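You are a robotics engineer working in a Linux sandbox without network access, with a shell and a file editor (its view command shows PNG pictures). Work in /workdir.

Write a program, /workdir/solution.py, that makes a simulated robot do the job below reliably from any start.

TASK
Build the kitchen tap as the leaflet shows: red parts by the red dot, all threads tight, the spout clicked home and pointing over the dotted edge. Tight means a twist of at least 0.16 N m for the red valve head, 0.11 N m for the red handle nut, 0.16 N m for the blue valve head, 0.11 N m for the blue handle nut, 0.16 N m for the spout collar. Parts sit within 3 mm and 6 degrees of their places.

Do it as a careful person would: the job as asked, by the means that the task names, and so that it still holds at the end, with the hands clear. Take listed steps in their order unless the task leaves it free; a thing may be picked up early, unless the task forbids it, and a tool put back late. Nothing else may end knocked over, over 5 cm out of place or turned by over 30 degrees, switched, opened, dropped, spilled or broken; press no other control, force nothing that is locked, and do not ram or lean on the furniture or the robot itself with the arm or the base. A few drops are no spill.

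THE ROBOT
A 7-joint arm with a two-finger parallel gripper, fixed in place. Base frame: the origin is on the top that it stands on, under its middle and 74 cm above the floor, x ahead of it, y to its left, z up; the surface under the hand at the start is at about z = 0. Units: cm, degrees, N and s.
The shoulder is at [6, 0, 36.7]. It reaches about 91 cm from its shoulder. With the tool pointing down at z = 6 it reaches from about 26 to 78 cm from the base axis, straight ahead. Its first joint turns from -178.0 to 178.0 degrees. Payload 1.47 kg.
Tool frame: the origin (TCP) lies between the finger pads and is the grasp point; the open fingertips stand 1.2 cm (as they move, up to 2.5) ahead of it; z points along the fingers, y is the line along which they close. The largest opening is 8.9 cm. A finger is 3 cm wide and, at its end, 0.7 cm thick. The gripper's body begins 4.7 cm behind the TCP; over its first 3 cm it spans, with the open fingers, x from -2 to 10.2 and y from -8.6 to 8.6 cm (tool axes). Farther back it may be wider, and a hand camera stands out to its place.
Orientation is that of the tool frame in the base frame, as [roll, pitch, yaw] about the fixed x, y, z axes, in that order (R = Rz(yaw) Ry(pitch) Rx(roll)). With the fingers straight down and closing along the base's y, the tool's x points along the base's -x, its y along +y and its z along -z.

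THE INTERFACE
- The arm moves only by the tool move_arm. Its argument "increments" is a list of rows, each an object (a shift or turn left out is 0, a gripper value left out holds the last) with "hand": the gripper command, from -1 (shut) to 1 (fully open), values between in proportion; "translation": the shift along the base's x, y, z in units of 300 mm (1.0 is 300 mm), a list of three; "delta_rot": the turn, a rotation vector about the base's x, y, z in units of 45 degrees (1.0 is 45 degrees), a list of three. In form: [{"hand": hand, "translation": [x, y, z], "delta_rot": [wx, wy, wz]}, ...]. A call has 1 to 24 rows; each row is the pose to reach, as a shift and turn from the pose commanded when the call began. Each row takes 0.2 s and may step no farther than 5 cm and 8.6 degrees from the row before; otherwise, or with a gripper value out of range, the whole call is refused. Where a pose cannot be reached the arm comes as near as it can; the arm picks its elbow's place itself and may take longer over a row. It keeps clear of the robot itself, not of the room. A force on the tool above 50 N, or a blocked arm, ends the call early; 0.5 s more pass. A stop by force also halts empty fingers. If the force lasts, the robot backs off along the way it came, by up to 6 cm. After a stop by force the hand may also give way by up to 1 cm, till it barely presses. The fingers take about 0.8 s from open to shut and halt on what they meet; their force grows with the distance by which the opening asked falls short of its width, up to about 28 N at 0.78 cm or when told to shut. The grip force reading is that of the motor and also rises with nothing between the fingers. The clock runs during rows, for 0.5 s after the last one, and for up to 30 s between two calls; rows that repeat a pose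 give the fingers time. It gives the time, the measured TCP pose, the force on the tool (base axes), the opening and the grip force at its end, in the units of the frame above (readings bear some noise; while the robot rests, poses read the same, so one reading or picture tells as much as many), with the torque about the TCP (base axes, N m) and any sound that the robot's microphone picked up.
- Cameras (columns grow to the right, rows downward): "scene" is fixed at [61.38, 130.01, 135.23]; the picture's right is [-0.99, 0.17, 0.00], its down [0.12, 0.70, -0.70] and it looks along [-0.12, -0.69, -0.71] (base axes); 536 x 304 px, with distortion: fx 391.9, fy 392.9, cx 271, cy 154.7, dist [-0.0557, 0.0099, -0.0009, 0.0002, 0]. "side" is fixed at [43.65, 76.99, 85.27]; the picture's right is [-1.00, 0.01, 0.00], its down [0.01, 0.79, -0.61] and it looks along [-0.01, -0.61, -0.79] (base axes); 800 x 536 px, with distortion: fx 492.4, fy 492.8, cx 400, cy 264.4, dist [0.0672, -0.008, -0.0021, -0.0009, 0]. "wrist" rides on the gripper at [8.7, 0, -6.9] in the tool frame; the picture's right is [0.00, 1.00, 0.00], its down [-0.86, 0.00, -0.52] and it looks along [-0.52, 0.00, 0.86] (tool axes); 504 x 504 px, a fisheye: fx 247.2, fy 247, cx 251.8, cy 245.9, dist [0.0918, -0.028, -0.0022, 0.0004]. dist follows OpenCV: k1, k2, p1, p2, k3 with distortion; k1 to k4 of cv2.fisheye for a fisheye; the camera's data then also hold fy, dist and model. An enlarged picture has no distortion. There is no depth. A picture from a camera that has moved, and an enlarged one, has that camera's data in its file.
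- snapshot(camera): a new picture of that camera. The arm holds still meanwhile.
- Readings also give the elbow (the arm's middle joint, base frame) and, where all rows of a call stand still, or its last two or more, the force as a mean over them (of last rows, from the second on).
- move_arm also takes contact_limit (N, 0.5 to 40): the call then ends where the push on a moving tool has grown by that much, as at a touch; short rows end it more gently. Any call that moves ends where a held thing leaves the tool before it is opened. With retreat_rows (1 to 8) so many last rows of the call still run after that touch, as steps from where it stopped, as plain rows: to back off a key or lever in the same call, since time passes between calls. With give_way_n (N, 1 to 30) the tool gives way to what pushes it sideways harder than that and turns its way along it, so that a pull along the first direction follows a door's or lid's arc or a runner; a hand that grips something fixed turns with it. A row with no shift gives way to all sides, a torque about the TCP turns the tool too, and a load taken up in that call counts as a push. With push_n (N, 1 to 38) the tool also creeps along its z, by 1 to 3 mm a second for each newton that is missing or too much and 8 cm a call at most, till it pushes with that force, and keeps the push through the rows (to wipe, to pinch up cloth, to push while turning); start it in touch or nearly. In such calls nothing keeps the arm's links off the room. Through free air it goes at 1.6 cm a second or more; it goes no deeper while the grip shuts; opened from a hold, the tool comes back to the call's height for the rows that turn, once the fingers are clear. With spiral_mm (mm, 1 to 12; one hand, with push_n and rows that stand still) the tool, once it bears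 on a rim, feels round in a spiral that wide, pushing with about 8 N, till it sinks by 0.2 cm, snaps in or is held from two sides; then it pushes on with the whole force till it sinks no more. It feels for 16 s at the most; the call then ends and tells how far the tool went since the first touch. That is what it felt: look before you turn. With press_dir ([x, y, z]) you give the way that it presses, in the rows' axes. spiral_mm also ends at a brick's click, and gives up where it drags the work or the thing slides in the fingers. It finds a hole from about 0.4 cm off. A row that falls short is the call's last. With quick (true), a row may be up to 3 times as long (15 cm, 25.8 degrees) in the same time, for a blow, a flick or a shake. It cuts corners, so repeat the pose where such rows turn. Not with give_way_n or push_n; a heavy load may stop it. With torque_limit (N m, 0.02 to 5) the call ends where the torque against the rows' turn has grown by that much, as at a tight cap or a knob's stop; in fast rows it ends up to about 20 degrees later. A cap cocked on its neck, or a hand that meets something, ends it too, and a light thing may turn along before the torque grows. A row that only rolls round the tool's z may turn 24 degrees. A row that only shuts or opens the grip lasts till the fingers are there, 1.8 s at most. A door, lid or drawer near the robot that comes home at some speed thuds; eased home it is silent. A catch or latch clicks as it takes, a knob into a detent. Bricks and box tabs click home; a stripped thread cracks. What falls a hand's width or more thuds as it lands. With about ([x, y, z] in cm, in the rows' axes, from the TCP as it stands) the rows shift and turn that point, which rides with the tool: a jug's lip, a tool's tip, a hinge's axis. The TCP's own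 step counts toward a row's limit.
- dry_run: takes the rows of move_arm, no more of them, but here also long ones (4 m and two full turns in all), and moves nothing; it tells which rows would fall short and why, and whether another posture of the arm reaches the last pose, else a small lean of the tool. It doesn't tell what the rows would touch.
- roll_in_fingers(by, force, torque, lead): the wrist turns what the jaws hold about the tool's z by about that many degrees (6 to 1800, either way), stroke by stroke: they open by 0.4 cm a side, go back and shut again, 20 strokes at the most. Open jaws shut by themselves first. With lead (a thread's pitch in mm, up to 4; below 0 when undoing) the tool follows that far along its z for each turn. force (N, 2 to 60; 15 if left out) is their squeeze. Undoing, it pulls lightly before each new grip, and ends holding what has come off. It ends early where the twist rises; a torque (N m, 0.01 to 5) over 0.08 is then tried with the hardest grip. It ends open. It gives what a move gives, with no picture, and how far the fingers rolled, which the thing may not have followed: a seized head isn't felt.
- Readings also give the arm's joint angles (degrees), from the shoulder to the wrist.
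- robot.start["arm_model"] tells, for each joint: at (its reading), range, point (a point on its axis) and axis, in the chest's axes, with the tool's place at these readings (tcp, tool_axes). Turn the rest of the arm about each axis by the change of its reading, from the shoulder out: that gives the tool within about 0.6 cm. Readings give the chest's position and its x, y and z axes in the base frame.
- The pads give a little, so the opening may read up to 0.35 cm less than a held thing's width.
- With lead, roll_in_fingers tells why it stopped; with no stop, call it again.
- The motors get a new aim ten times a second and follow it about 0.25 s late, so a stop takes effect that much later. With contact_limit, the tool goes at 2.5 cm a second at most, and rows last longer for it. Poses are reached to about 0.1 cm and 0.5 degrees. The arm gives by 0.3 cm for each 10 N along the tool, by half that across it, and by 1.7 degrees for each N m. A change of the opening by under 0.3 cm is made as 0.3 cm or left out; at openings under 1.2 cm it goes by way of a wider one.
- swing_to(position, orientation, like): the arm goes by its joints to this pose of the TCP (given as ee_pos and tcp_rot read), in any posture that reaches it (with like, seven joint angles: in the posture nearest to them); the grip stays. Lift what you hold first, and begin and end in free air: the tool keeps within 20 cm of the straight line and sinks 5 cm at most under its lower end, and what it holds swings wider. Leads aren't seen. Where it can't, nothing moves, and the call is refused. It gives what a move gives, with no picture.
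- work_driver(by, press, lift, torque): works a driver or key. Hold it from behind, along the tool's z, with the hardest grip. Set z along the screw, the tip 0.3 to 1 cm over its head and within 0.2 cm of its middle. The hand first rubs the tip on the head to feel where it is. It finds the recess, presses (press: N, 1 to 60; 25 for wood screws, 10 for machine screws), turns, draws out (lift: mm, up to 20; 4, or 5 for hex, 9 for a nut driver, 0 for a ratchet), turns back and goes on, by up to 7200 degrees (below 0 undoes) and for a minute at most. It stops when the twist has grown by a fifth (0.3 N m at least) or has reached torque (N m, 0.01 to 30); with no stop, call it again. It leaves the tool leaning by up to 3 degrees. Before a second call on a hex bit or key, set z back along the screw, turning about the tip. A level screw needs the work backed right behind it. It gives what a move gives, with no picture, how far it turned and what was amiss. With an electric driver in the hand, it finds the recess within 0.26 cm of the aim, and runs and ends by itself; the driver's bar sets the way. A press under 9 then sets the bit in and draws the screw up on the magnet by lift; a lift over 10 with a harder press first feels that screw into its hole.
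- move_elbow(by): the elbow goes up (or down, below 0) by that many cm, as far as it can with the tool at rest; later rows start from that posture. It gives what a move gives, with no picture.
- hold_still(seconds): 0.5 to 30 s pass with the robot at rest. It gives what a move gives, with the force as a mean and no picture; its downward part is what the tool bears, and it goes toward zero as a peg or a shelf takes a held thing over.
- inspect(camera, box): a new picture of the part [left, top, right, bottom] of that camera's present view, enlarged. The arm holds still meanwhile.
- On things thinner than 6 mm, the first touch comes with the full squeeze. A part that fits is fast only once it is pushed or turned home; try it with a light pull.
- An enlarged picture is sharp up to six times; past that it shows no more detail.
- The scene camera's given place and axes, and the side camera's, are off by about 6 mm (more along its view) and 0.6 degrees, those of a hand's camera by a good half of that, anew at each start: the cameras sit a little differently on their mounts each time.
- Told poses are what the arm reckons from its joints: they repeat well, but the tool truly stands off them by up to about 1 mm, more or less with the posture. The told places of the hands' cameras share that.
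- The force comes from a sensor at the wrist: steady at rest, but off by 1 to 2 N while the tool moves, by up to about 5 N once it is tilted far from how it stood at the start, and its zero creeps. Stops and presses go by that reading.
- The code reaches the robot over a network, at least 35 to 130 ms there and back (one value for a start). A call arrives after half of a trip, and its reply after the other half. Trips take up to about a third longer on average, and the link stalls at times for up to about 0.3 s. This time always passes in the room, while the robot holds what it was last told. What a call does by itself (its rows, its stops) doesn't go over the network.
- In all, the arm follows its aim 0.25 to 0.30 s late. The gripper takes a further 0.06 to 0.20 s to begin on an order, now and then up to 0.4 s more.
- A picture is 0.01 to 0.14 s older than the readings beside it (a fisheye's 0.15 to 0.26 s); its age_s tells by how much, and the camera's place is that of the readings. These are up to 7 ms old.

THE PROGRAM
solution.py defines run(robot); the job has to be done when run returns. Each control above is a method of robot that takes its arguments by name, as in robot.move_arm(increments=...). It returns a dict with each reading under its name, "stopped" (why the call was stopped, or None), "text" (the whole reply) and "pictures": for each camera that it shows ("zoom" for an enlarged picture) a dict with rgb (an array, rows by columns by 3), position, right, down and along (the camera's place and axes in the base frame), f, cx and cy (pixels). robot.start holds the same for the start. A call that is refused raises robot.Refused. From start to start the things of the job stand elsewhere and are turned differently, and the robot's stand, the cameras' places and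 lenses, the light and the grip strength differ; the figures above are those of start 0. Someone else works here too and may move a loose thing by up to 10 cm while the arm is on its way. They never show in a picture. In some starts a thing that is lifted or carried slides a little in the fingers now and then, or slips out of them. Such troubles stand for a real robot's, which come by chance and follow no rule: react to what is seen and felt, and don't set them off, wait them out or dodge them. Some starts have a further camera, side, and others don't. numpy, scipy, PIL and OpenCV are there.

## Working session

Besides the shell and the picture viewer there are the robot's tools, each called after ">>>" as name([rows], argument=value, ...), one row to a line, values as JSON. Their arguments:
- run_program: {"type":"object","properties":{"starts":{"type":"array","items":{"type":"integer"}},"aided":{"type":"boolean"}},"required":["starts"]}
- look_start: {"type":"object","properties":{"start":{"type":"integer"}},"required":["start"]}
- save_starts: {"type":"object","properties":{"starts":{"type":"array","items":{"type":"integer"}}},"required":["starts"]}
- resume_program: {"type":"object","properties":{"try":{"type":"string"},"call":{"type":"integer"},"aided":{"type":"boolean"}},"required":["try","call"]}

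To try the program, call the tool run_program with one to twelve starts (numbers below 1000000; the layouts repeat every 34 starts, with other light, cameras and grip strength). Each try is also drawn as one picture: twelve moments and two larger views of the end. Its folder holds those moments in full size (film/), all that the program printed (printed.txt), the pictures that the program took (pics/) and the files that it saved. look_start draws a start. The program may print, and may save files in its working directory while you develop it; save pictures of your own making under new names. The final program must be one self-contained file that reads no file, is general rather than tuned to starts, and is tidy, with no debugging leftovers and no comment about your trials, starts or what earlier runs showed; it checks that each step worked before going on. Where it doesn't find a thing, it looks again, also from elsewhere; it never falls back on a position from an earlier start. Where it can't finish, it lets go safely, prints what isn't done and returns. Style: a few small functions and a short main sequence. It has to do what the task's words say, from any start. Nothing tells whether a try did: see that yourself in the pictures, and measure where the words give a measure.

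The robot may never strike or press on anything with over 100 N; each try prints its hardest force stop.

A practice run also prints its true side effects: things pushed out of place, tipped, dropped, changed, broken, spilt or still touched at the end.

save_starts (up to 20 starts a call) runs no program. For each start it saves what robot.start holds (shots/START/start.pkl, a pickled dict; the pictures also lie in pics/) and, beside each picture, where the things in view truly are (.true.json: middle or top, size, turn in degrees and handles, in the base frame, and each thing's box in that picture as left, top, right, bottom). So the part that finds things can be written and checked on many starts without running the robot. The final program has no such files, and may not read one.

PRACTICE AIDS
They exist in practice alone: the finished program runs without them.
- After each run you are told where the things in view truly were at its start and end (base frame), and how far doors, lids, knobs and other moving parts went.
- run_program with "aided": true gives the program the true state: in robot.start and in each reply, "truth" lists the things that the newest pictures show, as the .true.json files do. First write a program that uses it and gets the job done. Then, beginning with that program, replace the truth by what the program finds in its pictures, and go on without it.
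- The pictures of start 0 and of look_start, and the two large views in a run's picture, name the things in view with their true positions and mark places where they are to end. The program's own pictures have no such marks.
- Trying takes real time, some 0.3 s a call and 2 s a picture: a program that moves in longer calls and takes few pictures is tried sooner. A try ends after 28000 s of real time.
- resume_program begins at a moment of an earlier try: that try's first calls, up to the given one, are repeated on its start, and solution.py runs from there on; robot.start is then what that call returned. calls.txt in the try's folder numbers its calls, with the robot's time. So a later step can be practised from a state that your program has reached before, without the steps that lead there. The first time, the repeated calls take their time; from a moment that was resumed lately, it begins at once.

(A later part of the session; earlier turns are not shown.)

```bash
cd /workdir; cat src/p6*; cat src/p1*
```

```text
# ---------------------------------------------------------------- looking round

STATIONS = np.array([(-52, 6, 0), (-40, 21, 0), (-36, -5, 0), (-19, 3, 0), (0, 0, 0), (19, 3, 0), (36, -5, 0),
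                     (38, 24, 0), (52, 6, 0)])


def measure_tap(arm, tap):
    """Fits the tap, and how the camera truly sits on the hand, to close pictures from many sides.

    Also tells how well nearly all of the pictures bear that out.
    """
    decks, sockets, bench = [], [], Bench(tap)
    arm.rise(*polar(tap)[:2], 0, STAND)
    for over, twist, lean, distance in ((MIDDLE, 0, 0, 25), (BLUE_SIDE, -85, 15, 24), (RED_SIDE, -60, -10, 14),
                                        (MIDDLE, 0, -10, 13), (BLUE_SIDE, 60, -10, 14), (RED_SIDE, 85, 15, 24)):
        pose = turn(Z, polar(bench.socket(over))[1] + twist) @ turn(Y, lean) @ DOWN
        eye = place_of(bench.socket(over)) + Z * MOUTH - pose[:3, :3] @ [-0.35, 0, 0.94] * distance
        pose = shift(eye - place_of(pose @ arm.camera)) @ pose
        way = arm.way_to(pose, bench.obstacles())
        if way is not None:
            arm.travel(pose, bench.obstacles(), way)
            arm.settle()
            decks.append(arm.look(place_of(tap) + Z * DECK, 15))
            tops = [place_of(bench.socket(side)) + Z * SHOULDER for side in SIDES]
            sockets += [arm.look(top, 4.5) for top in tops if angle_between(top - eye, axis_of(pose @ arm.camera)) < 55]
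    if len(decks) < 4:
        raise Trouble("the tap cannot be seen from all sides")
    tap, _ = fit(SHAPES["deck"], tap, decks, (2, 1.5, 1, 0.7, 0.4, 0.2, 0.15), ON_TABLE, True)
    for view in sockets:
        view.pose = view.told @ inverse(decks[0].told) @ decks[0].pose
    tap, _ = fit(SHAPES["sockets"], tap, sockets, (0.2, 0.15, 0.1, 0.06, 0.04, 0.04), ON_TABLE, True)
    score = np.nanpercentile([agreement(view, SHAPES["sockets"], tap) for view in sockets], 30)
    say('tap', place_of(tap), heading(tap[:3, 0]), score, len(decks), len(sockets), 'mount', place_of(inverse(sockets[0].told) @ sockets[0].pose), turn_between(np.eye(4), inverse(sockets[0].told) @ sockets[0].pose))  #D
    import pickle; pickle.dump([[dict(pose=v.told, f=v.f, centre=v.centre, pixel=v.pixel, jpg=cv2.imencode('.png', v.rgb)[1], clear=np.packbits(v.clear)) for v in vs] for vs in (decks, sockets)] + [tap], open('cal.pkl', 'wb'))  #D
    return tap, inverse(sockets[0].told) @ sockets[0].pose, score


def find_tap(arm):
    for reach, bearing in itertools.product((38, 55, 30), (0, 35, -35, 70, -70, 110, -110)):
        try:
            arm.rise(reach, bearing, 0, STAND)
            tap, score = tap_in(arm.look(place_of(arm.pose) * FLAT, 26))
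            say('tap seen', score)  #D
            if score > 0.28:
                tap, mount, score = measure_tap(arm, tap)
                if score > 0.25:
                    arm.mount = mount
                    return tap
        except Trouble as trouble:
            print("Looking on for the tap:", trouble)
    raise Trouble("the tap's body is nowhere to be seen")


def overview(arm, bench, targets):
    """Pictures of the targets (place and radius) from a row of viewpoints, which differ from one time to the next."""
    along, across, twist = ((0, 3, 0), (8, 14, 25), (-8, -4, -25))[bench.surveys % 3]
    bench.surveys += 1
    stations = carry(bench.tap, STATIONS + [along, across, 0])
    stations = stations[np.argsort(heading(stations - FOOT) * -np.sign(polar(arm.pose)[1] or 1))]
    views = []
    for station in stations:
        arm.rise(norm(station - FOOT) + 2, heading(station - FOOT), twist, bench.obstacles())
        views += [arm.look(place, radius) for place, radius in targets if arm.sees(arm.pose, place, 50)]
    return views


def find_spout(arm, bench, views):
    """Finds the spout and makes sure of it from close by; tells whether it did."""
    for spout in bench.spout_sightings(views):
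        say('spout', spout and spout.score)  #D
        if spout and spout.score > 0.2:
            bench.loose.append(spout)
            try:
                examine(arm, bench, spout)
            except Trouble:
                bench.loose.remove(spout)
            if spout in bench.loose:
                return True
    return False


def survey(arm, bench):
    """Looks over the whole table and lists the loose parts anew."""
    tiles = [(place, 18) for place in carry(bench.tap, grid([-40, -14, 14, 40], [-4, 22], [0]))]
    sides = [(place, 21) for place in carry(bench.tap, grid([-32, 32, 0][:2 + ("spout" in bench.strays)], [5], [10]))]
    arm.prepare_fingers(WIDEST, bench.obstacles())
    for _ in range(3):
        views = overview(arm, bench, tiles + ([] if bench.named("spout") else sides))
        keep_views(views, bench)  #D
        if (bench.boards or bench.add_fixtures(views)) and (bench.named("spout") or find_spout(arm, bench, views)):
            return bench.list_parts(views)
    raise Lost("the boards, the leaflet and the spout are not all to be seen")


def viewpoints(arm, target, distance, slant, obstacles):
    """Handy poses with a free view of the target from about this distance and slant, the best first."""
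    reach, bearing = polar(shift(target))[:2]
    rows = grid(reach + np.arange(-20, 13, 4), bearing + np.degrees(np.arange(-12, 13, 4) / max(reach, 25)),
                target[2] + distance + np.array([-9, -5, 0, 6]), [0], [-15, 0, 15], [-80, -40, 0, 40, 80])
    poses = from_polar(rows[rows[:, 0] > 10])
    rays = place_of(poses @ arm.camera) - target
    cost = effort(poses) + ((norm(rays) - distance) / 4) ** 2 + ((angle_between(rays, Z) - slant) / 15) ** 2
    cost += abs(polar(poses)[:, 5]) / 60
    order = np.argsort(np.where(arm.sees(poses, target, 35), cost, np.inf))[:500]
    poses, rays = poses[order[cost[order] < 30]], rays[order[cost[order] < 30]]
    sight = distances(obstacles, target + unit(rays)[:, None] * np.arange(4, 26)[:, None]).min(1) > 1.2
    clear = (gaps(obstacles, poses, swept_balls()).min(1) > 1.5) & arm.sees(poses, target, 35)
    return [*poses[clear & sight], *poses[clear & ~sight]]


def close_views(arm, bench, thing, count=2):
    """Pictures of a thing from different sides; the spout's bow must show in them."""
    thing.tries += 1
    target, radius = place_of(thing.pose), 5.5
    if thing.name == "spout":
        target, radius = carry(thing.pose, np.array([[4, 0, -2 if thing.stands else -4]]))[0], 12
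    if arm.is_wound():
        arm.rise(*polar(shift(target))[:2], 0, bench.obstacles())
    arm.prepare_fingers(WIDEST, bench.obstacles())
    views, tried, slant = [], [], (38, 20, 28)[(bench.surveys + thing.tries) % 3]
    for pose in viewpoints(arm, target, 14 + radius, slant, bench.obstacles(thing)):
        ray = place_of(pose @ arm.camera) - target
        if len(views) == count or len(tried) > 12:
            break
        if (gaps(thing.obstacles(), pose, swept_balls()).min() > 1.5
                and (thing.name != "spout" or abs(unit(ray) @ thing.pose[:3, 1]) > 0.33)
                and all(angle_between(ray, view.eye - target) > 35 for view in views)
                and all(norm(place_of(pose - other)) > 5 for other in tried)):
            tried.append(pose)
            way = arm.way_to(pose, bench.obstacles())
            if way is not None:
                arm.travel(pose, bench.obstacles(), way)
                views.append(arm.look(target, radius))
    if len(views) < 2:
        arm.rise(*polar(shift(target))[:2], 0, bench.obstacles())
        raise Trouble(f"the {thing.name} cannot be seen from close by")
    return views


def bed(bench, thing, views):
    """Takes a nearly upright part to stand flat on its floor, if the pictures bear that out."""
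    shape, pose = SHAPES[thing.name], aligned(thing.pose, Z)
    pose[2, 3] = bench.floor_heights(place_of(pose)[None])[0] - shape.foot
    if thing.name != "spout" and tilt_of(thing.pose) < 30 and abs(pose[2, 3] - thing.pose[2, 3]) < 0.7:
        pose, score = fit(shape, pose, views, (0.15, 0.08, 0.05), (1, 1, 0.02, 0.001, 0.001, 10))
        say('  bedded', tilt_of(thing.pose), place_of(pose - thing.pose), thing.score, score)  #D
        thing.pose = pose if score > 0.75 * thing.score or pose[2, 3] > thing.pose[2, 3] else thing.pose


def confirms(seen, thing):
    """Whether what is seen is much what was clearly seen there before."""
    return (seen.name == thing.name and thing.score > 0.3 and norm(place_of(seen.pose - thing.pose)) < 0.8
            and angle_between(axis_of(seen.pose), axis_of(thing.pose)) < 10)


def examine(arm, bench, thing):
    """Looks closely at where a thing is thought to be, and notes what is there. Gives the pictures."""
    views = close_views(arm, bench, thing)
    if thing.name == "spout" and thing.stands:
        either_end = place_of(thing.pose) + np.outer([0, 10], thing.pose[:3, 0] * FLAT)
        found = [spout_at(end, 1.5, views) for end in either_end]
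    elif thing.name == "spout":
        found = [spout_near(bench, thing.pose, views, 0.6)]
    else:
        found = bench.recognise(place_of(thing.pose), views)
    best = max(found, key=evidence, default=None)
    say('  examined', thing.name, local(bench.tap, place_of(thing.pose)), [(t.name, round(t.score, 2), int(tilt_of(t.pose)), round(norm(place_of(t.pose - thing.pose)), 2)) for t in found])  #D
    keep(views, best or thing)  #D
    bench.doubtful = [guess for guess in bench.doubtful if norm(place_of(guess.pose - thing.pose)) > 2]
    if best is None or best.score < (0.32 if lies_on_tap(best) else 0.15 if confirms(best, thing) else 0.25):
        bench.loose.remove(thing)
    else:
        thing.name, thing.pose, thing.score = best.name, best.pose, best.score
        bed(bench, thing, views)
        bench.note(thing)
    return views


def candidates(bench, name):
    """What may be a part of this name: what is listed as one, above all on the tap, then a few doubtful guesses."""
    yield from sorted(bench.named(name), key=lambda thing: (thing.tries - 3 * lies_on_tap(thing), -thing.score))
    for _ in range(3):
        for guess in [guess for guess in bench.doubtful if guess.name == name][:1]:
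            bench.loose += [guess] if guess not in bench.loose else []
            yield guess


def find(arm, bench, name):
    """A loose part of this name, with close pictures of it. Looks over the table again if need be."""
    for attempt in range(5):
        if attempt:
            print(f"Looking for the {name} again")
            bench.strays |= {name} if attempt > 1 else set()
            survey(arm, bench)
        for thing in candidates(bench, name):
            views = examine(arm, bench, thing) if thing in bench.loose else None
            if thing in bench.named(name):
                return thing, views
    raise Lost(f"the {name} is nowhere to be seen")
"""Builds the kitchen tap of the leaflet.

Lengths are in cm and angles in degrees. A pose is a 4 x 4 matrix in the base frame; a part's own
frame lies in its middle, with z along its axis, upward as it sits on the tap.
"""
import collections
import dataclasses
import functools
import itertools

import cv2
import numpy as np
from scipy.spatial.transform import Rotation
import sys; sys.path.insert(0, '/workdir'); from dbg import say, extra, keep, keep_views, state  #D

X, Y, Z = np.eye(3)
FLAT = X + Y
inverse = np.linalg.inv


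class Trouble(Exception):
    """A step did not go as it should."""


class Lost(Trouble):
    """A step that there is no point in trying again."""


# ---------------------------------------------------------------- geometry

def norm(v):
    return np.sqrt(np.einsum("...i,...i", v, v))


def unit(v):
    return v / (norm(v)[..., None] + 1e-12)


def wrap(angle, period=360):
    return (angle + period / 2) % period - period / 2


def heading(v):
    return np.degrees(np.arctan2(v[..., 1], v[..., 0]))


def angle_between(a, b):
    return np.degrees(np.arccos(np.clip((unit(a) * unit(b)).sum(-1), -1, 1)))


def shift(v):
    pose = np.tile(np.eye(4), np.shape(v)[:-1] + (1, 1))
    pose[..., :3, 3] = v
    return pose


def turn(axis, angle=1.0):
    vector = np.asarray(angle, float)[..., None] * axis
    pose = np.tile(np.eye(4), vector.shape[:-1] + (1, 1))
    matrices = Rotation.from_rotvec(vector.reshape(-1, 3), degrees=True).as_matrix()
    pose[..., :3, :3] = matrices.reshape(vector.shape[:-1] + (3, 3))
    return pose


def turn_between(start, end):
    """The rotation vector, in base axes, that leads from one pose to the other."""
    change = end[..., :3, :3] @ np.swapaxes(start[..., :3, :3], -1, -2)
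    return Rotation.from_matrix(change).as_rotvec(degrees=True)


def place_of(pose):
    return pose[..., :3, 3]


def axis_of(pose):
    return pose[..., :3, 2]


def tilt_of(pose):
    return angle_between(axis_of(pose), Z)


def carry(pose, points):
    """Points given in the pose's frame, in the outer frame."""
    return points @ np.swapaxes(pose[..., :3, :3], -1, -2) + pose[..., None, :3, 3]


def local(pose, points):
    return (points - pose[:3, 3]) @ pose[:3, :3]


def turned(pose, vector):
    """The pose, turned in place by a rotation vector in base axes."""
    return shift(place_of(pose)) @ turn(vector) @ shift(-place_of(pose)) @ pose


def aligned(pose, axis):
    """The pose, turned the shortest way till its z lies along the axis."""
    hinge = unit(np.cross(axis_of(pose), axis) + 1e-9 * X)
    return turned(pose, hinge * angle_between(axis_of(pose), axis))


def grid(*ranges):
    return np.stack(np.meshgrid(*ranges, indexing="ij"), -1).reshape(-1, len(ranges))


def disc(radius, step):
    line = np.arange(-round(radius / step), round(radius / step) + 1) * step
    points = grid(line, line, [0.0])
    return points[norm(points) <= radius + step / 2]


def box(pose, half, corner=0.0):
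    """An obstacle; with corners rounded by its half width it is a cylinder."""
    return pose, np.array(half, float), corner


def cylinder(pose, radius, low, high):
    return box(pose @ shift(Z * (low + high) / 2), (radius, radius, (high - low) / 2), radius)


def distances(obstacles, points, within=3.0):
    """How far the points lie from the nearest obstacle; beyond the given range it may be infinite."""
    least = np.full(points.shape[:-1], np.inf)
    for pose, half, corner in obstacles:
        near = norm(points - place_of(pose)) < norm(half) + within
        beyond = abs(local(pose, points[near])) - half
        aside = np.maximum(norm(np.maximum(beyond[:, :2] + corner, 0)) - corner, 0)
        least[near] = np.minimum(least[near], np.hypot(aside, np.maximum(beyond[:, 2], 0)))
    return least


def gaps(obstacles, poses, balls):
    """How far each ball (x, y, z, radius), riding on each pose, stays off the table and the obstacles."""
    points = carry(poses, balls[:, :3])
    return np.minimum(points[..., 2], distances(obstacles, points, balls[:, 3] + 3)) - balls[:, 3]
```

```bash
cd /workdir; cat src/p5*
```

```text
# ---------------------------------------------------------------- the arm and the room it needs

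FOOT, SHOULDER_JOINT = X * 6, np.array([6, 0, 36.7])
UPPER_ARM, FOREARM = 29.8, 35.1
DOWN = turn(X, 180)
WIDEST = 8.9
HANDY, HIGH = 38, 38  # a reach at which the arm turns freely, and a height above everything on the table


def fingertip(opening):
    """How far the fingertips stand ahead of the TCP."""
    return np.sqrt(5.5 ** 2 - ((opening - 1.9) / 2) ** 2) - 2.98


def hand_balls(opening):
    """Balls that fill the fingers, the hand and the wrist, with a margin that grows towards the wrist."""
    pad, tip = opening / 2, fingertip(opening)
    half = np.vstack([
        grid(np.linspace(-1.5, 1.5, 7), [pad + 0.05], [tip], [0.01]), grid([-1.5, 0, 1.5], [pad + 0.7], [tip], [0.01]),
        grid([-0.85, 0.85], [pad + 0.65], [tip - 0.8], [0.65]),
        grid([-0.8, 0.8], [pad + 0.95], [tip - 1.8, tip - 3], [1]),
        grid([-0.5, 0.5], [pad + 1.7], [tip - 4.4], [1.5]),
        grid([0], [pad + 2.4], [-3.9], [1.9]), grid([0], [pad / 2 + 4.4], [-6.5], [2.4]),
        grid([-0.3, 2], [1.2, 3.7], [-6.7], [2.1]), grid([0.8], [2.5], [-9, -12], [3.6]),
        grid([-4.9], [1.2], [-9.5, -11.7], [2.5]), grid([6], [0.5], [-7.8, -10.5], [2]),
        grid([9.3], [0.5], [-7.8], [2.2]), grid([0], [0], [-16, -21], [6]), grid([0], [0], [-30], [10])])
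    return np.vstack([half, (half * [1, -1, 1, 1])[half[:, 1] > 0]])


def swept_balls(first=0.0, last=WIDEST):
    """Balls that fill all the room which the hand takes between two openings."""
    return np.unique(np.vstack([hand_balls(opening) for opening in np.linspace(first, last, 4)]), axis=0)


def polar(pose):
    """Reach, bearing and height from the arm's foot, the tool's lean (two figures) and its twist."""
    out = place_of(pose) - FOOT
    own = turn(Z, -heading(out)) @ pose @ DOWN
    lean = unit(np.cross(Z, axis_of(own))) * tilt_of(own)[..., None]
    twist = heading((turn(-lean) @ own)[..., :3, 0])
    return np.stack([norm(out[..., :2]), heading(out), out[..., 2], lean[..., 0], lean[..., 1], twist], -1)


def from_polar(rows):
    reach, bearing, height, _, _, twist = rows.T
    out = shift(np.outer(reach, X) + np.outer(height, Z))
    return shift(FOOT) @ turn(Z, bearing) @ out @ turn(rows[:, 3:] * [1, 1, 0]) @ turn(Z, twist) @ DOWN


def high_pose(reach, bearing, twist):
    return from_polar(np.array([[reach, bearing, HIGH, 0, 0, twist]]))[0]


def usual_posture(reach, bearing, twist):
    """The joint angles at about that high pose, with the elbow up and the wrist straight."""
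    shoulder, bend = 2 * (reach - 47.5), 71 + ((reach - 43) / 5.7) ** 2
    return np.array([bearing, shoulder, 0, 180 - shoulder - bend, 0, bend, -twist])


def effort(poses):
    """How awkward each pose is for the arm; infinite where it is surely out of reach."""
    axis = axis_of(poses)
    back = place_of(poses) - 24.7 * axis - SHOULDER_JOINT
    wrist = back - 7.6 * unit(np.cross(axis, np.cross(back * FLAT, Z) * -1))
    near, span = norm(back[..., :2]), norm(wrist)
    folded = np.degrees(np.arccos(np.clip((UPPER_ARM ** 2 + span ** 2 - FOREARM ** 2) / (2 * UPPER_ARM * span), -1, 1)))
    elbow = FOOT + unit(back * FLAT) * UPPER_ARM * np.sin(np.radians(angle_between(wrist, Z) - folded))[..., None]
    _, _, _, aside, inward, twist = np.moveaxis(polar(poses), -1, 0)
    cost = (np.maximum(23 - near, 0) / 2.5) ** 2 + (np.maximum(span - 61, 0) / 2) ** 2
    cost += (twist / 130) ** 4 + (twist / 200) ** 2 + (aside / 45) ** 2 + (inward / 55) ** 2
    in_reach = (near > 17) & (span > 13.8) & (span < 65.5) & (abs(twist) < 165) & (np.hypot(aside, inward) < 66)
    return np.where(in_reach & (norm(elbow - POLE) > 12), cost, np.inf)


def wrist_gaps(obstacles, poses):
    """How far the wrist, which juts out on the arm's side of the hand, stays off things away from the arm's foot."""
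    untwisted = polar(poses) * [1, 1, 1, 1, 1, 0]
    balls = np.array([(-7.6, 0, -24.7, 6), (-5.8, 4.9, -24.7, 6), (-5.8, -4.9, -24.7, 6), (-7.6, 0, -33, 6)])
    return np.where(untwisted[:, 0] > 33, gaps(obstacles, from_polar(untwisted), balls).min(1), np.inf)


def line(start, end, step=4.5):
    """Poses along the straight way, without the start."""
    way, spin = place_of(end) - place_of(start), turn_between(start, end)
    count = int(max(norm(way) / step, norm(spin) / min(8, 4 * step))) + 1
    return np.array([shift(way * k / count) @ turned(start, spin * k / count) for k in range(1, count + 1)])


def arch(start, end, height, reach=None):
    """Poses along the way up to this height, round the arm's foot (at this reach, if one is given) and down."""
    corners = np.repeat([polar(start), polar(end)], 3, 0)
    corners[1:5, 2] = np.maximum(corners[1:5, 2], height)
    corners[2:4, 0] = reach or corners[2:4, 0]
    rows = []
    for a, b in zip(corners[:-1], corners[1:]):
        out, bearing, rise, *lean, twist = b - a
        length = norm(np.array([out, rise, np.radians(bearing) * max(a[0], b[0])]))
        angle = np.hypot(norm(np.array(lean)), abs(bearing + twist)) + 0.3 * min(abs(bearing), abs(twist))
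        count = int(max(length / 4, angle / 6.5) + 0.99)
        rows += [a + (b - a) * k / count for k in range(1, count + 1)] + [b] * (count > 0)
    return from_polar(np.array(rows + [corners[-1]]))


def thinned(poses, count):
    """So many of the poses, without those that lie most nearly on the way between their neighbours."""
    marks = carry(poses, np.array([Z * 0, Z * -15, X * 10])).reshape(len(poses), -1)
    kept = np.arange(len(poses))
    while len(kept) > count:
        steps = norm(np.diff(marks[kept], axis=0))
        kept = np.delete(kept, 1 + (steps[:-1] + steps[1:] - norm(marks[kept[2:]] - marks[kept[:-2]])).argmin())
    return poses[kept]


def backed(pose, distance):
    return pose @ shift(-Z * distance)


def free_way(start, end, obstacles, balls, reach=None):
    """The lowest way that keeps clear of the obstacles, and over things that may have been moved; else None."""
    ends = gaps(obstacles, np.array([start, end]), balls).min(0)
    margin, best = np.minimum(ends - 0.1, 1.5), (1.4, None)
    heights = range(HIGH if end[2, 3] > HIGH - 0.1 else 10, 50, 3)
    for height, before, after in sorted(itertools.product(heights, (0, 6, 12), (0, 6, 12)), key=sum):
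        first, last = backed(start, before), backed(end, after)
        middle = arch(first, last, height, reach)
        way = np.concatenate([line(start, first)[:before], middle, line(last, end)[:after]])
        corners = np.concatenate([[start], way])
        between = shift(np.diff(place_of(corners), axis=0) / 2) @ corners[:-1]
        low = (carry(middle, balls[:, :3])[..., 2] - balls[:, 3]).min(1) < 8
        aside = [norm((place_of(middle) - place_of(pose))[:, :2]) > 3 for pose in (first, last)]
        lack = (margin - gaps(obstacles, np.concatenate([way, between]), balls)).max()
        lack += (low & aside[0] & aside[1]).any()
        lack = max(lack, -wrist_gaps(obstacles, way).min()) + 0.7 * np.isinf(effort(middle)).any()
        if lack <= 0:
            return way
        best = min(best, (lack, way), key=lambda option: option[0])
    return best[1]


def free_ways(start, end, obstacles, balls):
    """The direct way, then one that turns at a handy reach."""
    for reach in (None, HANDY):
        way = free_way(start, end, obstacles, balls, reach)
        if way is not None:
            yield way


class Arm:
    """The robot's controls in terms of poses. What it holds is kept as a thing in the tool's frame."""

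    def __init__(self, robot):
        self.robot, self.asked, self.mount, self.held = robot, WIDEST, np.eye(4), None
        self.note(robot.start)
        self.aim, self.first = self.pose, (self.pose, self.joints)
        self.lens = robot.start["pictures"]["wrist"]
        self.camera = inverse(self.pose) @ View(self.lens, 1, self.mount).pose

    def note(self, reply):
        self.reply, self.opening, self.force = reply, reply["opening"], np.array(reply["force"])
        self.pose = shift(reply["ee_pos"])
        self.pose[:3, :3] = Rotation.from_euler("xyz", reply["tcp_rot"], degrees=True).as_matrix()
        self.joints = np.array(reply["joint angles"])

    def rows(self, poses):
        """The poses as increments; their turns go on past half a circle."""
        rows, before = [], np.zeros(3)
        for pose in poses:
            spin = turn_between(self.aim, pose)
            before = min(spin, spin - 360 * unit(spin), key=lambda option: norm(option - before))
            rows.append({"hand": float(np.clip(2 * self.asked / WIDEST - 1, -1, 1)),
                         "translation": ((place_of(pose) - place_of(self.aim)) / 30).tolist(),
                         "delta_rot": (before / 45).tolist()})
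        return rows

    def follow(self, poses, **limits):
        """Moves through the poses; tells whether the arm got through them."""
        for first in range(0, len(poses), 24):
            part = poses[first:first + 24]
            self.note(self.robot.move_arm(increments=self.rows(part), **limits))
            short = self.reply["stopped"] or "out of reach" in self.reply["text"]
            self.aim = self.pose if short else part[-1]
            if short:
                say('    short', self.reply['stopped'], extra(self.reply)) if not limits else 0  #D
                return False
        return True

    def can_follow(self, way):
        """Whether a dry run gets along these poses."""
        try:
            reply = self.robot.dry_run(increments=self.rows(thinned(np.concatenate([[self.aim], way]), 25)[1:]))
        except self.robot.Refused:
            say('    dry refused')  #D
            return False
        say('    dry', self.reply['joint angles'], polar(way[-1]).round(), str(reply["would fall short"])[:150]) if "would fall short" in reply else 0  #D
        return "would fall short" not in reply

    def balls(self):
        return np.vstack([hand_balls(self.opening), *([self.held.hull()] if self.held else [])])

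    def way_to(self, pose, obstacles):
        """A free way that a dry run bears out, or None."""
        return next(filter(self.can_follow, free_ways(self.aim, pose, obstacles, self.balls())), None)

    def go(self, pose, step=4.5, **limits):
        """Moves straight; a stop for a part that comes away from open fingers is no reason to stay."""
        arrived = self.follow(line(self.aim, pose, step), **limits)
        if not self.held and "left the tool" in (self.reply["stopped"] or ""):
            return self.follow(line(self.aim, pose, step), **limits)
        return arrived

    def feel_to(self, pose):
        """Moves slowly; tells whether it got there without a touch."""
        return self.go(pose, 0.35, contact_limit=4)

    def travel(self, pose, obstacles, way=None):
        """Goes to the pose by the given or a free way; if there is none from here, by way of the usual posture."""
        way = self.way_to(pose, obstacles) if way is None else way
        if way is None:
            self.rise(*polar(pose)[[0, 1, 5]], obstacles)
            way = self.way_to(pose, obstacles)
        if way is None or not self.follow(way):
            self.settle()
            raise Trouble("the arm did not get there")
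        if abs(self.joints[2]) > 25:
            self.note(self.robot.move_elbow(by=30))
        self.settle()

    def rise(self, reach, bearing, twist, obstacles):
        """Takes the hand above everything on the table, then by the joints to this place, in the usual posture.

        Where that way is not free, the arm first draws itself in and straightens its wrist there.
        """
        goal = usual_posture(np.clip(reach, 32, 60), np.clip(bearing, -140, 100), np.clip(twist, -90, 90))
        self.gain_height(obstacles)
        if not self.swing([goal], obstacles):
            bearings = [self.joints[0], *(polar(self.aim)[1] + np.array([0, 40, -40, 80, -80]))]
            drawn_in = [usual_posture(near, np.clip(way, -140, 100), 0) for way in bearings for near in (HANDY, 32)]
            if not any(self.swing([np.hstack([stop[:4], self.joints[4:]]), stop], obstacles) for stop in drawn_in):
                raise Trouble("the arm did not get above the table")
            if self.swing([usual_posture(HANDY, goal[0], 0)], obstacles):
                self.swing([goal], obstacles)
        self.settle()

    def is_high(self):
        balls = self.balls()
        return (carry(self.aim, balls[:, :3])[:, 2] - balls[:, 3]).min() > 25 or self.aim[2, 3] > HIGH - 1

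    def gain_height(self, obstacles):
        """Goes up by a free way or, failing that, step by step whichever way the arm can."""
        reach, bearing, _, _, _, twist = polar(self.aim)
        way = None if self.is_high() else self.way_to(high_pose(np.clip(reach, HANDY, 55), bearing, twist), obstacles)
        if way is not None:
            self.follow(way)
        for _ in range(10):
            if self.is_high():
                return
            reach, bearing = polar(self.aim)[:2]
            out = turn(Z, bearing)[:3, 0] * np.clip((45 - reach) / 2, -5, 5)
            margin = np.minimum(gaps(obstacles, self.aim, self.balls()) - 0.1, 0.5)
            ways = [line(self.aim, shift(step) @ self.aim, 1.5)
                    for step in (out + Z * 5, Z * 5, -5 * axis_of(self.aim), out + Z, out * 2)]
            free = (way for way in ways if (gaps(obstacles, way, self.balls()) > margin).all())
            way = next(filter(self.can_follow, free), None)
            if way is None or not self.follow(way):
                return

    def pose_at(self, joints):
        """Where the tool is at these joint angles."""
        model, pose = self.robot.start["arm_model"], self.first[0]
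        for point, axis, change in list(zip(model["point"], model["axis"], joints - self.first[1]))[::-1]:
            pivot = shift(np.add(point, self.robot.start["chest position"]))
            pose = pivot @ turn(np.array(axis), change) @ inverse(pivot) @ pose
        return pose

    def swing(self, postures, obstacles):
        """Goes evenly through these sets of joint angles if that way is free; tells whether it did."""
        legs = list(zip([self.joints, *postures], postures))
        way = [self.pose_at(joints) for a, b in legs for joints in np.linspace(a, b, int(abs(b - a).max() / 3) + 2)]
        room = gaps(obstacles, np.array(way), self.balls())
        say('  swing from', self.joints, 'to', postures[-1], 'room', room.min(), room[0].min()) if self.is_wound() or room.min() < 3 or self.held else 0  #D
        return (room > np.minimum(room[0] - 0.3, 1)).all() and all(self.hop(*leg) for leg in legs)

    def hop(self, start, goal):
        """Goes from one set of joint angles to another in hops as short as need be; tells whether it got there."""
        longest = 70
        while longest > 4:
            left = abs(goal - start).max()
            joints = goal if left < longest else start + (goal - start) * longest / left
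            pose = self.pose_at(joints)
            angles = Rotation.from_matrix(pose[:3, :3]).as_euler("xyz", degrees=True)
            try:
                self.note(self.robot.swing_to(position=place_of(pose).tolist(), orientation=angles.tolist(),
                                              like=joints.tolist()))
            except self.robot.Refused:
                say('    hop refused', longest, joints)  #D
                longest = min(longest, left) / 2
                continue
            self.aim, start = self.pose, joints
            say('    hop stopped', self.reply['stopped']) if self.reply['stopped'] else 0  #D
            if self.reply["stopped"] or left < longest:
                return not self.reply["stopped"]
        return False

    def trim(self, pose):
        """Takes out what is left of the way to a pose that the arm was sent to."""
        for _ in range(2):
            if norm(place_of(pose - self.pose)) > 0.04 or norm(turn_between(self.pose, pose)) > 0.3:
                self.go(pose @ inverse(self.pose) @ self.aim)

    def is_wound(self):
        """Whether the elbow hangs aside, or the wrist has turned over."""
        _, _, elbow, _, wrist, bend, _ = self.joints
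        return abs(elbow) > 25 or abs(wrist) > 70 or bend < 10

    def is_holding(self):
        return self.opening > 0.2 and self.reply["grasp_force"] > 3

    def settle(self):
        self.note(self.robot.hold_still(seconds=0.5))

    def set_opening(self, opening):
        if opening != self.asked:
            self.asked = opening
            self.follow([self.aim])

    def prepare_fingers(self, opening, obstacles):
        """Sets the opening of the empty hand, having backed to where the fingers move freely."""
        for _ in range(4):
            if opening == self.asked or gaps(obstacles, self.aim, swept_balls(self.opening, opening)).min() > 0.2:
                break
            self.go(backed(self.aim, 3))
        self.set_opening(opening)

    def unwind(self):
        """Rolls the wrist back towards the middle of its range."""
        angle = -self.joints[6]
        self.follow(self.aim @ turn(Z, np.linspace(0, angle, int(abs(angle) / 20) + 2)[1:]))

    def sees(self, poses, target, within):
        """Whether, from these poses, the target lies near the picture's middle and not below the fingers."""
        camera = poses @ self.camera
        seen = np.einsum("...i,...ij", target - place_of(camera), camera[..., :3, :3])
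        off = angle_between(seen, Z)
        return (off < within) & (off * unit(seen[..., :2])[..., 1] < within / 3.5)

    def look(self, target, radius):
        """An enlarged picture of a ball round the target."""
        seen = local(self.pose @ self.camera, target)
        off = np.radians(angle_between(seen, Z))
        middle = unit(seen[:2]) * off * (1 + self.lens["dist"][0] * off ** 2 + self.lens["dist"][1] * off ** 4)
        middle = middle * self.lens["f"] + [self.lens["cx"], self.lens["cy"]]
        half = max(42, self.lens["f"] * np.arctan(radius / norm(seen)))
        size = np.array(self.lens["rgb"].shape[1::-1])
        middle = np.clip(middle, half, size - half)
        reply = self.robot.inspect(camera="wrist", box=[int(v) for v in (*(middle - half), *(middle + half))])
        balls = hand_balls(self.opening)
        hand = np.column_stack([carry(self.pose, balls[:, :3]), balls[:, 3]])[balls[:, 2] > -7]
        return View(reply["pictures"]["zoom"], norm(seen), self.mount, hand)
```

```bash
cd /workdir; cat src/p2*; cat dev.py
```

```text
# ---------------------------------------------------------------- what the things look like

BRASS, RED, BLUE, PLAIN = range(4)
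CELL = 0.02
RAY_STEPS = np.geomspace(0.08, 6, 24)[:, None]


class Shape:
    """Sharp edges, round walls whose outline depends on the view, and coloured spots."""

    def __init__(self, spacing=0.1, round_about_z=False):
        self.spacing, self.round_about_z = spacing, round_about_z
        self.edges, self.walls, self.spots = np.zeros((0, 7)), np.zeros((0, 10)), np.zeros((0, 7))
        self.solid, self.centres = None, np.zeros((1, 3))

    def add_line(self, corners, weight=1.0):
        for a, b in zip(np.array(corners[:-1], float), np.array(corners[1:], float)):
            count = int(norm(b - a) / self.spacing) + 1
            points = a + np.outer((np.arange(count) + 0.5) / count, b - a)
            rest = np.tile([*unit(b - a), weight * norm(b - a) / count], (count, 1))
            self.edges = np.vstack([self.edges, np.hstack([points, rest])])

    def add_rim(self, pose, radius, weight=1.0):
        count = max(12, int(2 * np.pi * radius / self.spacing))
        ring = turn(Z, np.arange(count) * 360 / count)
        weights = np.full((count, 1), weight * 2 * np.pi * radius / count)
        rows = [carry(pose, ring[:, :3, 0] * radius), ring[:, :3, 1] @ pose[:3, :3].T, weights]
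        self.edges = np.vstack([self.edges, np.hstack(rows)])

    def add_wall(self, pose, profile, weight=1.0):
        """Profile rows are radius, height and, if the stretch from there on is fainter, its weight."""
        for a, b in zip(profile[:-1], profile[1:]):
            step = np.subtract(b[:2], a[:2])
            count = int(norm(step) / self.spacing) + 1
            share = weight * (a[2] if len(a) > 2 else 1) * norm(step) / count
            for k in range(count if step[1] > 0 else 0):
                radius, height = a[:2] + step * (k + 0.5) / count
                centre = place_of(pose) + axis_of(pose) * height
                row = [*centre, *axis_of(pose), radius, *unit(step)[::-1] * [1, -1], share]
                self.walls = np.vstack([self.walls, row])

    def add_spots(self, pose, radius, slope, colour):
        """A ring of spots whose surface faces outward (slope 0), up (90) or down (-90)."""
        ring = turn(Z, np.arange(0, 360, 30))[:, :3, 0]
        normals = ring * np.cos(np.radians(slope)) + Z * np.sin(np.radians(slope))
        rows = [carry(pose, ring * radius), normals @ pose[:3, :3].T, np.full((12, 1), colour)]
        self.spots = np.vstack([self.spots, np.hstack(rows)])

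    def set_solid(self, profile):
        """The turned body, one about each of the centres, that hides what lies behind it."""
        solid = np.zeros((1000, 200), np.uint8)
        cv2.fillPoly(solid, [np.int32([[p[0] / CELL, p[1] / CELL + 500] for p in profile])], 1)
        self.solid = cv2.erode(solid, np.ones((5, 5))) > 0

    def hidden(self, points, rays):
        if self.solid is None:
            return np.zeros(len(points), bool)
        nearest = self.centres[norm(points[:, None] - self.centres).argmin(1)]
        along = (points - nearest)[:, None] + rays[:, None] * RAY_STEPS
        rows = np.clip(along[..., 2] / CELL + 500, 0, 999).astype(int)
        columns = np.clip(norm(along[..., :2]) / CELL, 0, 199).astype(int)
        return self.solid[rows, columns].any(1)

    def outline(self, eye):
        """The edges seen from the eye: their points, the directions across them, their weights."""
        centre, axis, (radius, outward, upward, share) = *np.split(self.walls[:, :6], 2, 1), self.walls[:, 6:].T
        height = ((eye - centre) * axis).sum(1)
        facing = eye - centre - axis * height[:, None]
        cosine = (radius - upward * height / outward) / (norm(facing) + 1e-9)
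        rows = [self.edges]
        for side in (-1, 1):
            sine = side * np.sqrt(np.clip(1 - cosine ** 2, 0, 1))
            out = unit(facing) * cosine[:, None] + np.cross(axis, unit(facing)) * sine[:, None]
            points, normals = centre + out * radius[:, None], out * outward[:, None] + axis * upward[:, None]
            tangents = np.cross(normals, unit(eye - points))
            rising = abs((tangents * (axis * outward[:, None] - out * upward[:, None])).sum(1))
            weights = share * np.where(self.round_about_z, rising, np.maximum(rising, 0.7))
            rows.append(np.column_stack([points, tangents, weights])[abs(cosine) < 1])
        points, tangents, weights = np.split(np.vstack(rows), [3, 6], 1)
        rays = unit(eye - points)
        across = np.cross(tangents, rays)
        seen = ~self.hidden(points, rays)
        return points[seen], unit(across)[seen], (weights[:, 0] * norm(across))[seen]

    def visible_spots(self, eye):
        rays = unit(eye - self.spots[:, :3])
        seen = ((rays * self.spots[:, 3:6]).sum(1) > 0.3) & ~self.hidden(self.spots[:, :3], rays)
        return self.spots[seen, :3], self.spots[seen, 6].astype(int)


def turned_shape(profile, rims, spots, wall=1.0):
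    """A part made on a lathe. Heights count from its foot; rims are (radius, height, weight)."""
    shape = Shape(round_about_z=True)
    shape.foot = -max(p[1] for p in profile) / 2
    shape.profile = [(p[0], p[1] + shape.foot, *p[2:]) for p in profile]
    shape.add_wall(np.eye(4), shape.profile, wall)
    shape.set_solid(shape.profile)
    for radius, height, weight in rims:
        shape.add_rim(shift(Z * (height + shape.foot)), radius, weight)
    for radius, height, slope, colour in spots:
        shape.add_spots(shift(Z * (height + shape.foot)), radius, slope, colour)
    return shape


def head_shape(colour):
    return turned_shape(
        [(0, 1), (1.24, 1), (1.24, 0), (1.6, 0), (1.6, 1), (1.45, 1, 0), (1.45, 2.7), (1.1, 2.7), (1.1, 3.4),
         (0.94, 3.6), (0.6, 3.6), (0.6, 4.1), (0.45, 4.1), (0.45, 5.7), (0.29, 5.7), (0.29, 6.52), (0.2, 6.6),
         (0, 6.6)],
        [(1.25, 0, 1), (1.59, 0.02, 1), (1.59, 0.99, 0.5), (1.1, 2.7, 0.7), (1.1, 3.4, 0.5), (0.94, 3.6, 0.5),
         (0.6, 3.6, 0.7), (0.59, 4.06, 0.5), (0.44, 5.66, 0.7), (0.21, 6.6, 1)],
        [(1.6, 0.5, 0, BRASS), (1.45, 1.8, 0, BRASS), (1.3, 2.7, 90, BRASS), (0.45, 4.9, 0, BRASS),
         (1.42, 0, -90, BRASS), (1.1, 3.0, 0, colour), (1.1, 3.2, 0, colour), (0.8, 3.6, 90, colour)])


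def nut_shape(colour):
    return turned_shape(
        [(0, 1), (0.3, 1), (0.3, 0), (1.12, 0, 0.5), (1.12, 1), (1.04, 1.05), (1.04, 1.3), (0.8, 1.46),
         (0.4, 1.57), (0, 1.6)],
        [(0.32, 0, 1), (1.12, 0, 0.7), (1.06, 1.05, 0.7), (1.04, 1.3, 1)],
        [(0.8, 1.46, 60, colour), (0.5, 1.55, 75, colour), (1.04, 1.2, 0, colour), (0.7, 0, -90, PLAIN)])


def handle_shape():
    shape = turned_shape([(0.5, 0), (1.05, 0, 0.3), (1.05, 1.55), (1, 1.6), (0.5, 1.6)],
                         [(0.5, 1.6, 2), (1.04, 1.58, 1), (0.5, 0, 1), (1.02, 0.03, 0.3)], [(0.8, 1.6, 90, PLAIN)])
    shape.round_about_z = False
    ball = [(0.52 * np.sin(a), 2.3 - 0.52 * np.cos(a)) for a in np.linspace(0.7, 3.1, 14)]
    for spin in range(0, 360, 90):
        shape.add_wall(turn(Z, spin) @ shift(Z * 0.15) @ turn(Y, 90), [(0.33, 1.1)] + ball, 0.6)
    return shape


def spout_bend(angle):
    """The place on the spout's bow at this angle from the stem, with z along the tube."""
    return shift(X * 5) @ turn(Y, angle) @ shift(X * -5)


def on_axis(name, heights):
    """Places at these heights on a part's axis, which for the spout goes on round its bow."""
    own = heights + SHAPES[name].foot
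    bent = np.maximum(own, 0) * (name == "spout")
    return spout_bend(np.degrees(bent / 5)) @ shift(np.outer(own - bent, Z))


LOWER_SEAL = -12.9


def spout_shape(lowest, bow=True):
    """The spout's frame lies where its stem begins to bend, with x towards the outlet."""
    shape = Shape(0.25, not bow)
    shape.foot = -13.5
    shape.add_wall(np.eye(4), [(0.85, lowest), (0.85, 0)])
    for height in LOWER_SEAL + np.array([-0.13, 0.13, 0.47, 0.73]) if lowest < LOWER_SEAL else ():
        shape.add_rim(shift(Z * height), 0.85, 0.5)
    if not bow:
        return shape
    for angle in np.arange(3.75, 180, 7.5):
        shape.add_wall(spout_bend(angle), [(0.85, -0.33), (0.85, 0.33)])
    shape.add_wall(shift(X * 10), [(1.03, -2.4), (1.03, -0.6)])
    for height in (-2.4, -0.6):
        shape.add_rim(shift([10, 0, height]), 1.03, 0.4)
    return shape


SPOUT_MARKS = np.array([(0, 0, -3), (0, 0, -12), (5, 0, 5), (10, 0, -1)])
SOCKET_PITCH, DECK, SHOULDER, MOUTH = 9.0, 4.5, 7.1, 8.2
BOARD = np.array([13, 12, 1.2])
LEAFLET_LEAN = turn(X, 29)
DOT = np.array([9.1, 5.08, DECK])


def rectangle(half_x, half_y, corner=0.0):
    """A rectangle without its rounded corners."""
    shape = Shape(0.3)
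    for side in (-1, 1):
        shape.add_line([(corner - half_x, side * half_y, 0), (half_x - corner, side * half_y, 0)])
        shape.add_line([(side * half_x, corner - half_y, 0), (side * half_x, half_y - corner, 0)])
    return shape


def leaflet_shape():
    shape = Shape(0.5)
    shape.add_line(carry(LEAFLET_LEAN, np.array([(-21, 0, 30), (-21, 0, 0), (21, 0, 0), (21, 0, 30)])))
    return shape


def tap_shape(with_sockets):
    """The body, with x from the blue to the red socket and y towards the dots; z counts from the table."""
    shape = Shape() if with_sockets else rectangle(13.5, 6, 0.8)
    shape.edges[:, :3] += [0, 1.14, DECK - 0.12]
    shape.centres = np.outer([-1, 0, 1], X * SOCKET_PITCH)
    profile = [(0, DECK), (1.5, DECK), (1.5, 7), (1.4, SHOULDER), (1.18, SHOULDER), (1.18, 8.1), (1.1, MOUTH),
               (0.935, MOUTH), (0.935, 5), (0, 5)]
    shape.set_solid(profile)
    for centre in shape.centres if with_sockets else ():
        shape.add_wall(shift(centre), profile[1:3])
        for radius, height, weight in [(0.935, MOUTH, 2), (1.5, 7, 0.5), (1.5, DECK, 0.7)]:
            shape.add_rim(shift(centre + Z * height), radius, weight)
    for side, colour in ((-1, BLUE), (1, RED)):
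        shape.add_rim(shift(DOT * [side, 1, 1]), 0.75, 1 if with_sockets else 3)
    return shape


SHAPES = {
    "rosette": turned_shape(
        [(1.56, 0), (2.8, 0), (2.8, 0.83), (2.5, 1), (2, 1.1), (1.56, 1.11)],
        [(1.56, 1.11, 1.5), (2.8, 0.83, 1), (1.56, 0, 1), (2.8, 0, 0.3)], [(2.1, 1.1, 90, PLAIN)], 0.4),
    "plunger": turned_shape(
        [(0, 0), (0.86, 0), (0.86, 0.86), (0.3, 0.86), (0.3, 3.68), (0.2, 3.8), (0, 3.8)],
        [(0.86, 0.04, 0.6), (0.86, 0.48, 0.5), (0.86, 0.86, 1), (0.3, 3.68, 1), (0.2, 3.8, 0.5)],
        [(0.6, 0.86, 90, BRASS), (0.3, 2, 0, BRASS), (0.3, 3, 0, BRASS)]),
    "gasket": turned_shape(
        [(1.23, 0), (1.5, 0), (1.5, 0.3), (1.23, 0.3)],
        [(1.23, 0.27, 1), (1.23, 0.03, 1), (1.5, 0.03, 1), (1.5, 0.27, 1)], [(1.37, 0.3, 90, RED)]),
    "red head": head_shape(RED),
    "blue head": head_shape(BLUE),
    "collar": turned_shape(
        [(1.24, 0), (1.8, 0), (1.8, 1.14), (1.34, 1.88), (1, 1.88), (0.93, 1), (1.24, 1)],
        [(1, 1.88, 1.5), (1.34, 1.88, 1.5), (1.8, 1.14, 0.7), (1.8, 0, 0.5), (1.24, 0, 1), (0.95, 1, 0.5)],
        [(1.17, 1.88, 90, PLAIN), (1.8, 0.6, 0, PLAIN), (1.5, 0, -90, PLAIN)], 0.4),
    "shroud": turned_shape(
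        [(1.85, 0), (2.14, 0), (2.04, 3), (1.98, 3.9), (1.87, 4.45), (1.7, 4.9), (1.34, 5.5), (0.7, 5.5), (0.7, 5),
         (1.2, 5), (1.7, 3)],
        [(1.34, 5.5, 1.5), (0.7, 5.5, 1.5), (2.14, 0, 0.5), (1.9, 0, 1)],
        [(1, 5.5, 90, PLAIN), (2.1, 2, 0, PLAIN)], 0.5),
    "handle": handle_shape(),
    "red nut": nut_shape(RED),
    "blue nut": nut_shape(BLUE),
    "spout": spout_shape(-9.7),
    "stem": spout_shape(-9.7, bow=False),
    "bare spout": spout_shape(-13.5),
    "board": rectangle(*BOARD[:2], 1.5),
    "leaflet": leaflet_shape(),
    "deck": tap_shape(False),
    "sockets": tap_shape(True),
}



# ---------------------------------------------------------------- how the parts go together

@dataclasses.dataclass
class Kind:
    """Heights on the tap are those of the part's foot, counted from the table."""
    bulk: list  # cylinders round the part: radius, from and to which height
    tilts: tuple  # at which tilts it may come to rest
    width: float  # between the fingers
    grips: list  # height on the part, and depth between the fingers
    entry: float  # where it first meets the tap
    caught: float  # from where on it may be let go
    seat: float  # where it ends
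    probe: tuple  # the opening at which the fingertips land on it, and at which height on it
    twist: float = 0  # N m to which it is screwed down
    lead: float = 0  # mm by which its thread sinks in a turn
    pinch: float = 0  # the opening asked to hold it
    clearance: float = 1.2  # from how far over its entry it is lowered


HEAD = Kind([(1.6, 0, 2.7), (1.1, 2.7, 3.6), (0.55, 3.6, 6.6)], (0, 92, 106), 3.2, [(1.85, 0.7)],
            9.7, 8.4, 7.4, (0, 6.6), 0.22, 2)
NUT = Kind([(1.13, 0, 1.6)], (0, 38, 90, 180), 2.26, [(0.7, 0.45)], 14, 13.9, 13.1, (0, 1.6), 0.15, 1)
KINDS = {
    "rosette": Kind([(2.8, 0, 1.1)], (0, 12, 22, 180), 5.6, [(0.65, 0.55)], MOUTH, 6.7, 4.7, (4, 1.1)),
    "plunger": Kind([(0.86, 0, 0.86), (0.3, 0.86, 3.8)], (0, 97), 0.6, [(3.4, 0.7), (2.6, 0.7)],
                    MOUTH, 7, 5.9, (0, 3.8)),
    "gasket": Kind([(1.5, 0, 0.3)], (0, 20), 3, [(0.25, 0.4)], MOUTH, 7.52, 7.15, (2.7, 0.3), pinch=2.6),
    "collar": Kind([(1.8, 0, 1.88)], (0, 25, 90, 180), 3.6, [(0.7, 0.5)], MOUTH, 8.4, 7.4, (0, 1.88), 0.22, 2),
    "blue head": HEAD,
    "red head": HEAD,
    "shroud": Kind([(2.14, 0, 5.5)], (0, 20, 92, 180), 4.2, [(2.8, 0.8)], 14, 7.6, 5.85, (1.5, 5.5)),
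    "handle": Kind([(2.8, 0.4, 1.6)], (0, 180), 4.4, [(0.95, 0.7)], 14, 12.6, 11.5, (1.3, 1.6)),
    "blue nut": NUT,
    "red nut": NUT,
    "spout": Kind([(0.85, 0, 13.5)], (0,), 1.7, [(height, 0.8) for height in (11.5, 10, 16, 19, 23)],
                  9.3, 8.5, 5.85, (0, 19.3), clearance=3),
}
SPOUT_IN_BLOCK = dataclasses.replace(KINDS["spout"], entry=4.7, caught=3.5, seat=1.2)
BLUE_SIDE, MIDDLE, RED_SIDE = -1, 0, 1
SIDES = {BLUE_SIDE: "by the blue dot", MIDDLE: "in the middle", RED_SIDE: "by the red dot"}
LEAFLET = [
    ("rosette", BLUE_SIDE), ("rosette", MIDDLE), ("rosette", RED_SIDE),
    ("plunger", BLUE_SIDE), ("plunger", RED_SIDE),
    ("gasket", BLUE_SIDE), ("gasket", MIDDLE), ("gasket", RED_SIDE),
    ("collar", MIDDLE), ("blue head", BLUE_SIDE), ("red head", RED_SIDE),
    ("shroud", BLUE_SIDE), ("shroud", RED_SIDE),
    ("handle", BLUE_SIDE), ("handle", RED_SIDE),
    ("blue nut", BLUE_SIDE), ("red nut", RED_SIDE),
    ("spout", MIDDLE),
]


@dataclasses.dataclass(eq=False)
class Thing:
    name: str
    pose: np.ndarray
    score: float = 1.0
    tries: int = 0  # how often it has been looked at closely

    @property
    def kind(self):
        return KINDS[self.name]

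    @property
    def stands(self):
        return tilt_of(self.pose) < (15 if self.name == "spout" else 6)

    def obstacles(self):
        if self.name == "handle":
            return [box(self.pose @ turn(Z, 45), (2.15, 2.15, 0.8), 0.5)]
        foot = self.pose @ shift(Z * SHAPES[self.name].foot)
        bends = np.arange(15, 200, 30) if self.name == "spout" else ()
        return ([cylinder(foot, *piece) for piece in self.kind.bulk]
                + [cylinder(self.pose @ spout_bend(angle), 0.9, -1.4, 1.4) for angle in bends])

    def balls(self):
        """Balls along the axes of its obstacles."""
        return np.array([[*carry(pose, Z[None] * height)[0], half[0]] for pose, half, _ in self.obstacles()
                         for height in np.linspace(-1, 1, int(half[2]) + 2) * max(half[2] - half[0], 0)])

    def hull(self):
        """Small balls all over its obstacles."""
        ring = turn(Z, np.arange(0, 360, 45))[:, :3, 0]
        points = np.vstack([carry(pose, ring * half[0] + Z * height) for pose, half, _ in self.obstacles()
                            for height in np.linspace(-1, 1, int(half[2] / 1.5) + 2) * half[2]])
        return np.column_stack([points, np.full(len(points), 0.2)])


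def obstacles_of(things):
    return [obstacle for thing in things for obstacle in thing.obstacles()]
"resuming a development run from a saved state"
import os,glob,pickle,re,numpy as np
def add_picture(robot):
    if robot.start['clock']>0.5:
        pics=robot.snapshot(camera='wrist')['pictures']; r=dict(robot.start); r['pictures']=pics; robot.start=r
def resume(arm,G):
    import dbg,time; dbg.T0=time.time(); dbg.troubles[0]=0
    clock=arm.robot.start['clock']
    if clock<0.5: return None
    start=re.search(r'start(\d+)',os.getcwd()).group(1)
    files=sorted(glob.glob(f'/workdir/runs/*_start{start}/st/{clock:07.1f}.pkl'))
    d=pickle.load(open(files[-1],'rb'))
    arm.mount,arm.aim,arm.asked=d['mount'],d['aim'],d['asked']
    m=arm.robot.start['arm_model']; P=np.eye(4); P[:3,:3]=np.array(m['tool_axes']).T; P[:3,3]=np.add(m['tcp'],arm.robot.start['chest position']); arm.first=(P,np.array(m['at']))
    b=G['Bench'](d['bench']['tap']); b.__dict__.update(d['bench'])
    for k in('loose','fitted','doubtful'): setattr(b,k,[G['Thing'](*t.values()) for t in d['bench'].get(k,[])])
    return b
def skip(k):
    import json
    start=re.search(r'start(\d+)',os.getcwd()).group(1)
    return k in json.load(open('/workdir/skip.json')).get(start,[])
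def dry(k):
    import json
    start=re.search(r'start(\d+)',os.getcwd()).group(1)
    return k in json.load(open('/workdir/skip.json')).get('dry'+start,[])
def drops(arm,bench,G):
    "practice of the recovery: lets go of chosen parts on the way"
    import json
    from dbg import say
    start=re.search(r'start(\d+)',os.getcwd()).group(1)
    todo=json.load(open('/workdir/skip.json')).get('drop'+start,[]); rng=np.random.default_rng(int(start)); follow=arm.follow
    def f(poses,**k):
        todo_k=[t for t in todo if t[0]==len(bench.fitted)]
        if arm.held and todo_k and len(poses)>7 and not k and np.linalg.norm(poses[-1][:2,3]-arm.aim[:2,3])>5:
            todo.remove(todo_k[0]); d=np.linalg.norm(poses[:,:2,3]-poses[-1][:2,3],axis=1); n=int(np.argmin(abs(d-todo_k[0][1])))
            follow(poses[:n+1]); todo_k[0][1]<2.5 and follow(G['line'](arm.aim,G['shift']((G['carry'](bench.tap,np.array([todo_k[0][2:]+[0.]]))[0]-(arm.aim@arm.held.pose)[:3,3])*[1,1,0] if len(todo_k[0])>2 else G['turn'](G['Z'],rng.uniform(0,360))[:3,0]*todo_k[0][1])@arm.aim)); len(todo_k[0])>2 and arm.settle(); a=arm.asked; say('DROP',arm.held.name,G['local'](bench.tap,(arm.pose@arm.held.pose)[:3,3]))
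            arm.asked=arm.held.kind.width+1; follow([arm.aim]); arm.asked=a; follow([arm.aim]*4); arm.settle()
            return False
        return follow(poses,**k)
    arm.follow=f
def go_on(arm,bench,G):
    from dbg import state
    drops(arm,bench,G)
    import json
    start=re.search(r'start(\d+)',os.getcwd()).group(1); todo=json.load(open('/workdir/skip.json')).get('drag'+start,[])
    for name,d in todo:
        t=bench.named(name)[0]; G['examine'](arm,bench,t); p=t.pose[:3,3].copy()
        G['openness']=lambda b,th,places: 1-np.linalg.norm((places-p)[:,:2]-d,axis=1)/10
        try: G['drag'](arm,bench,t); G['examine'](arm,bench,t); print(name,'wanted',d,'moved',t.pose[:3,3]-p,t in bench.loose)
        except G['Trouble'] as e: print(e)
    if todo: return
    try:
        for name, side in G['LEAFLET'][len(bench.fitted):]:
            state(arm, bench, f'{name} {side}')
            if skip(len(bench.fitted)): bench.fitted.append(G['Thing'](name, G['shift'](-G['Z'] * 50))); continue
            G['fit_part'](arm, bench, name, side); bench.fitted.append(G['Thing'](name, bench.seat(name, side)))
        state(arm, bench, 'aim')
        if bench.fitted[-1].pose[2,3]>0: G['aim_spout'](arm,bench)
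        state(arm, bench, 'end')
    except RuntimeError as e: return print(e)
    print('BUILT'); G['withdraw'](arm,bench)
```

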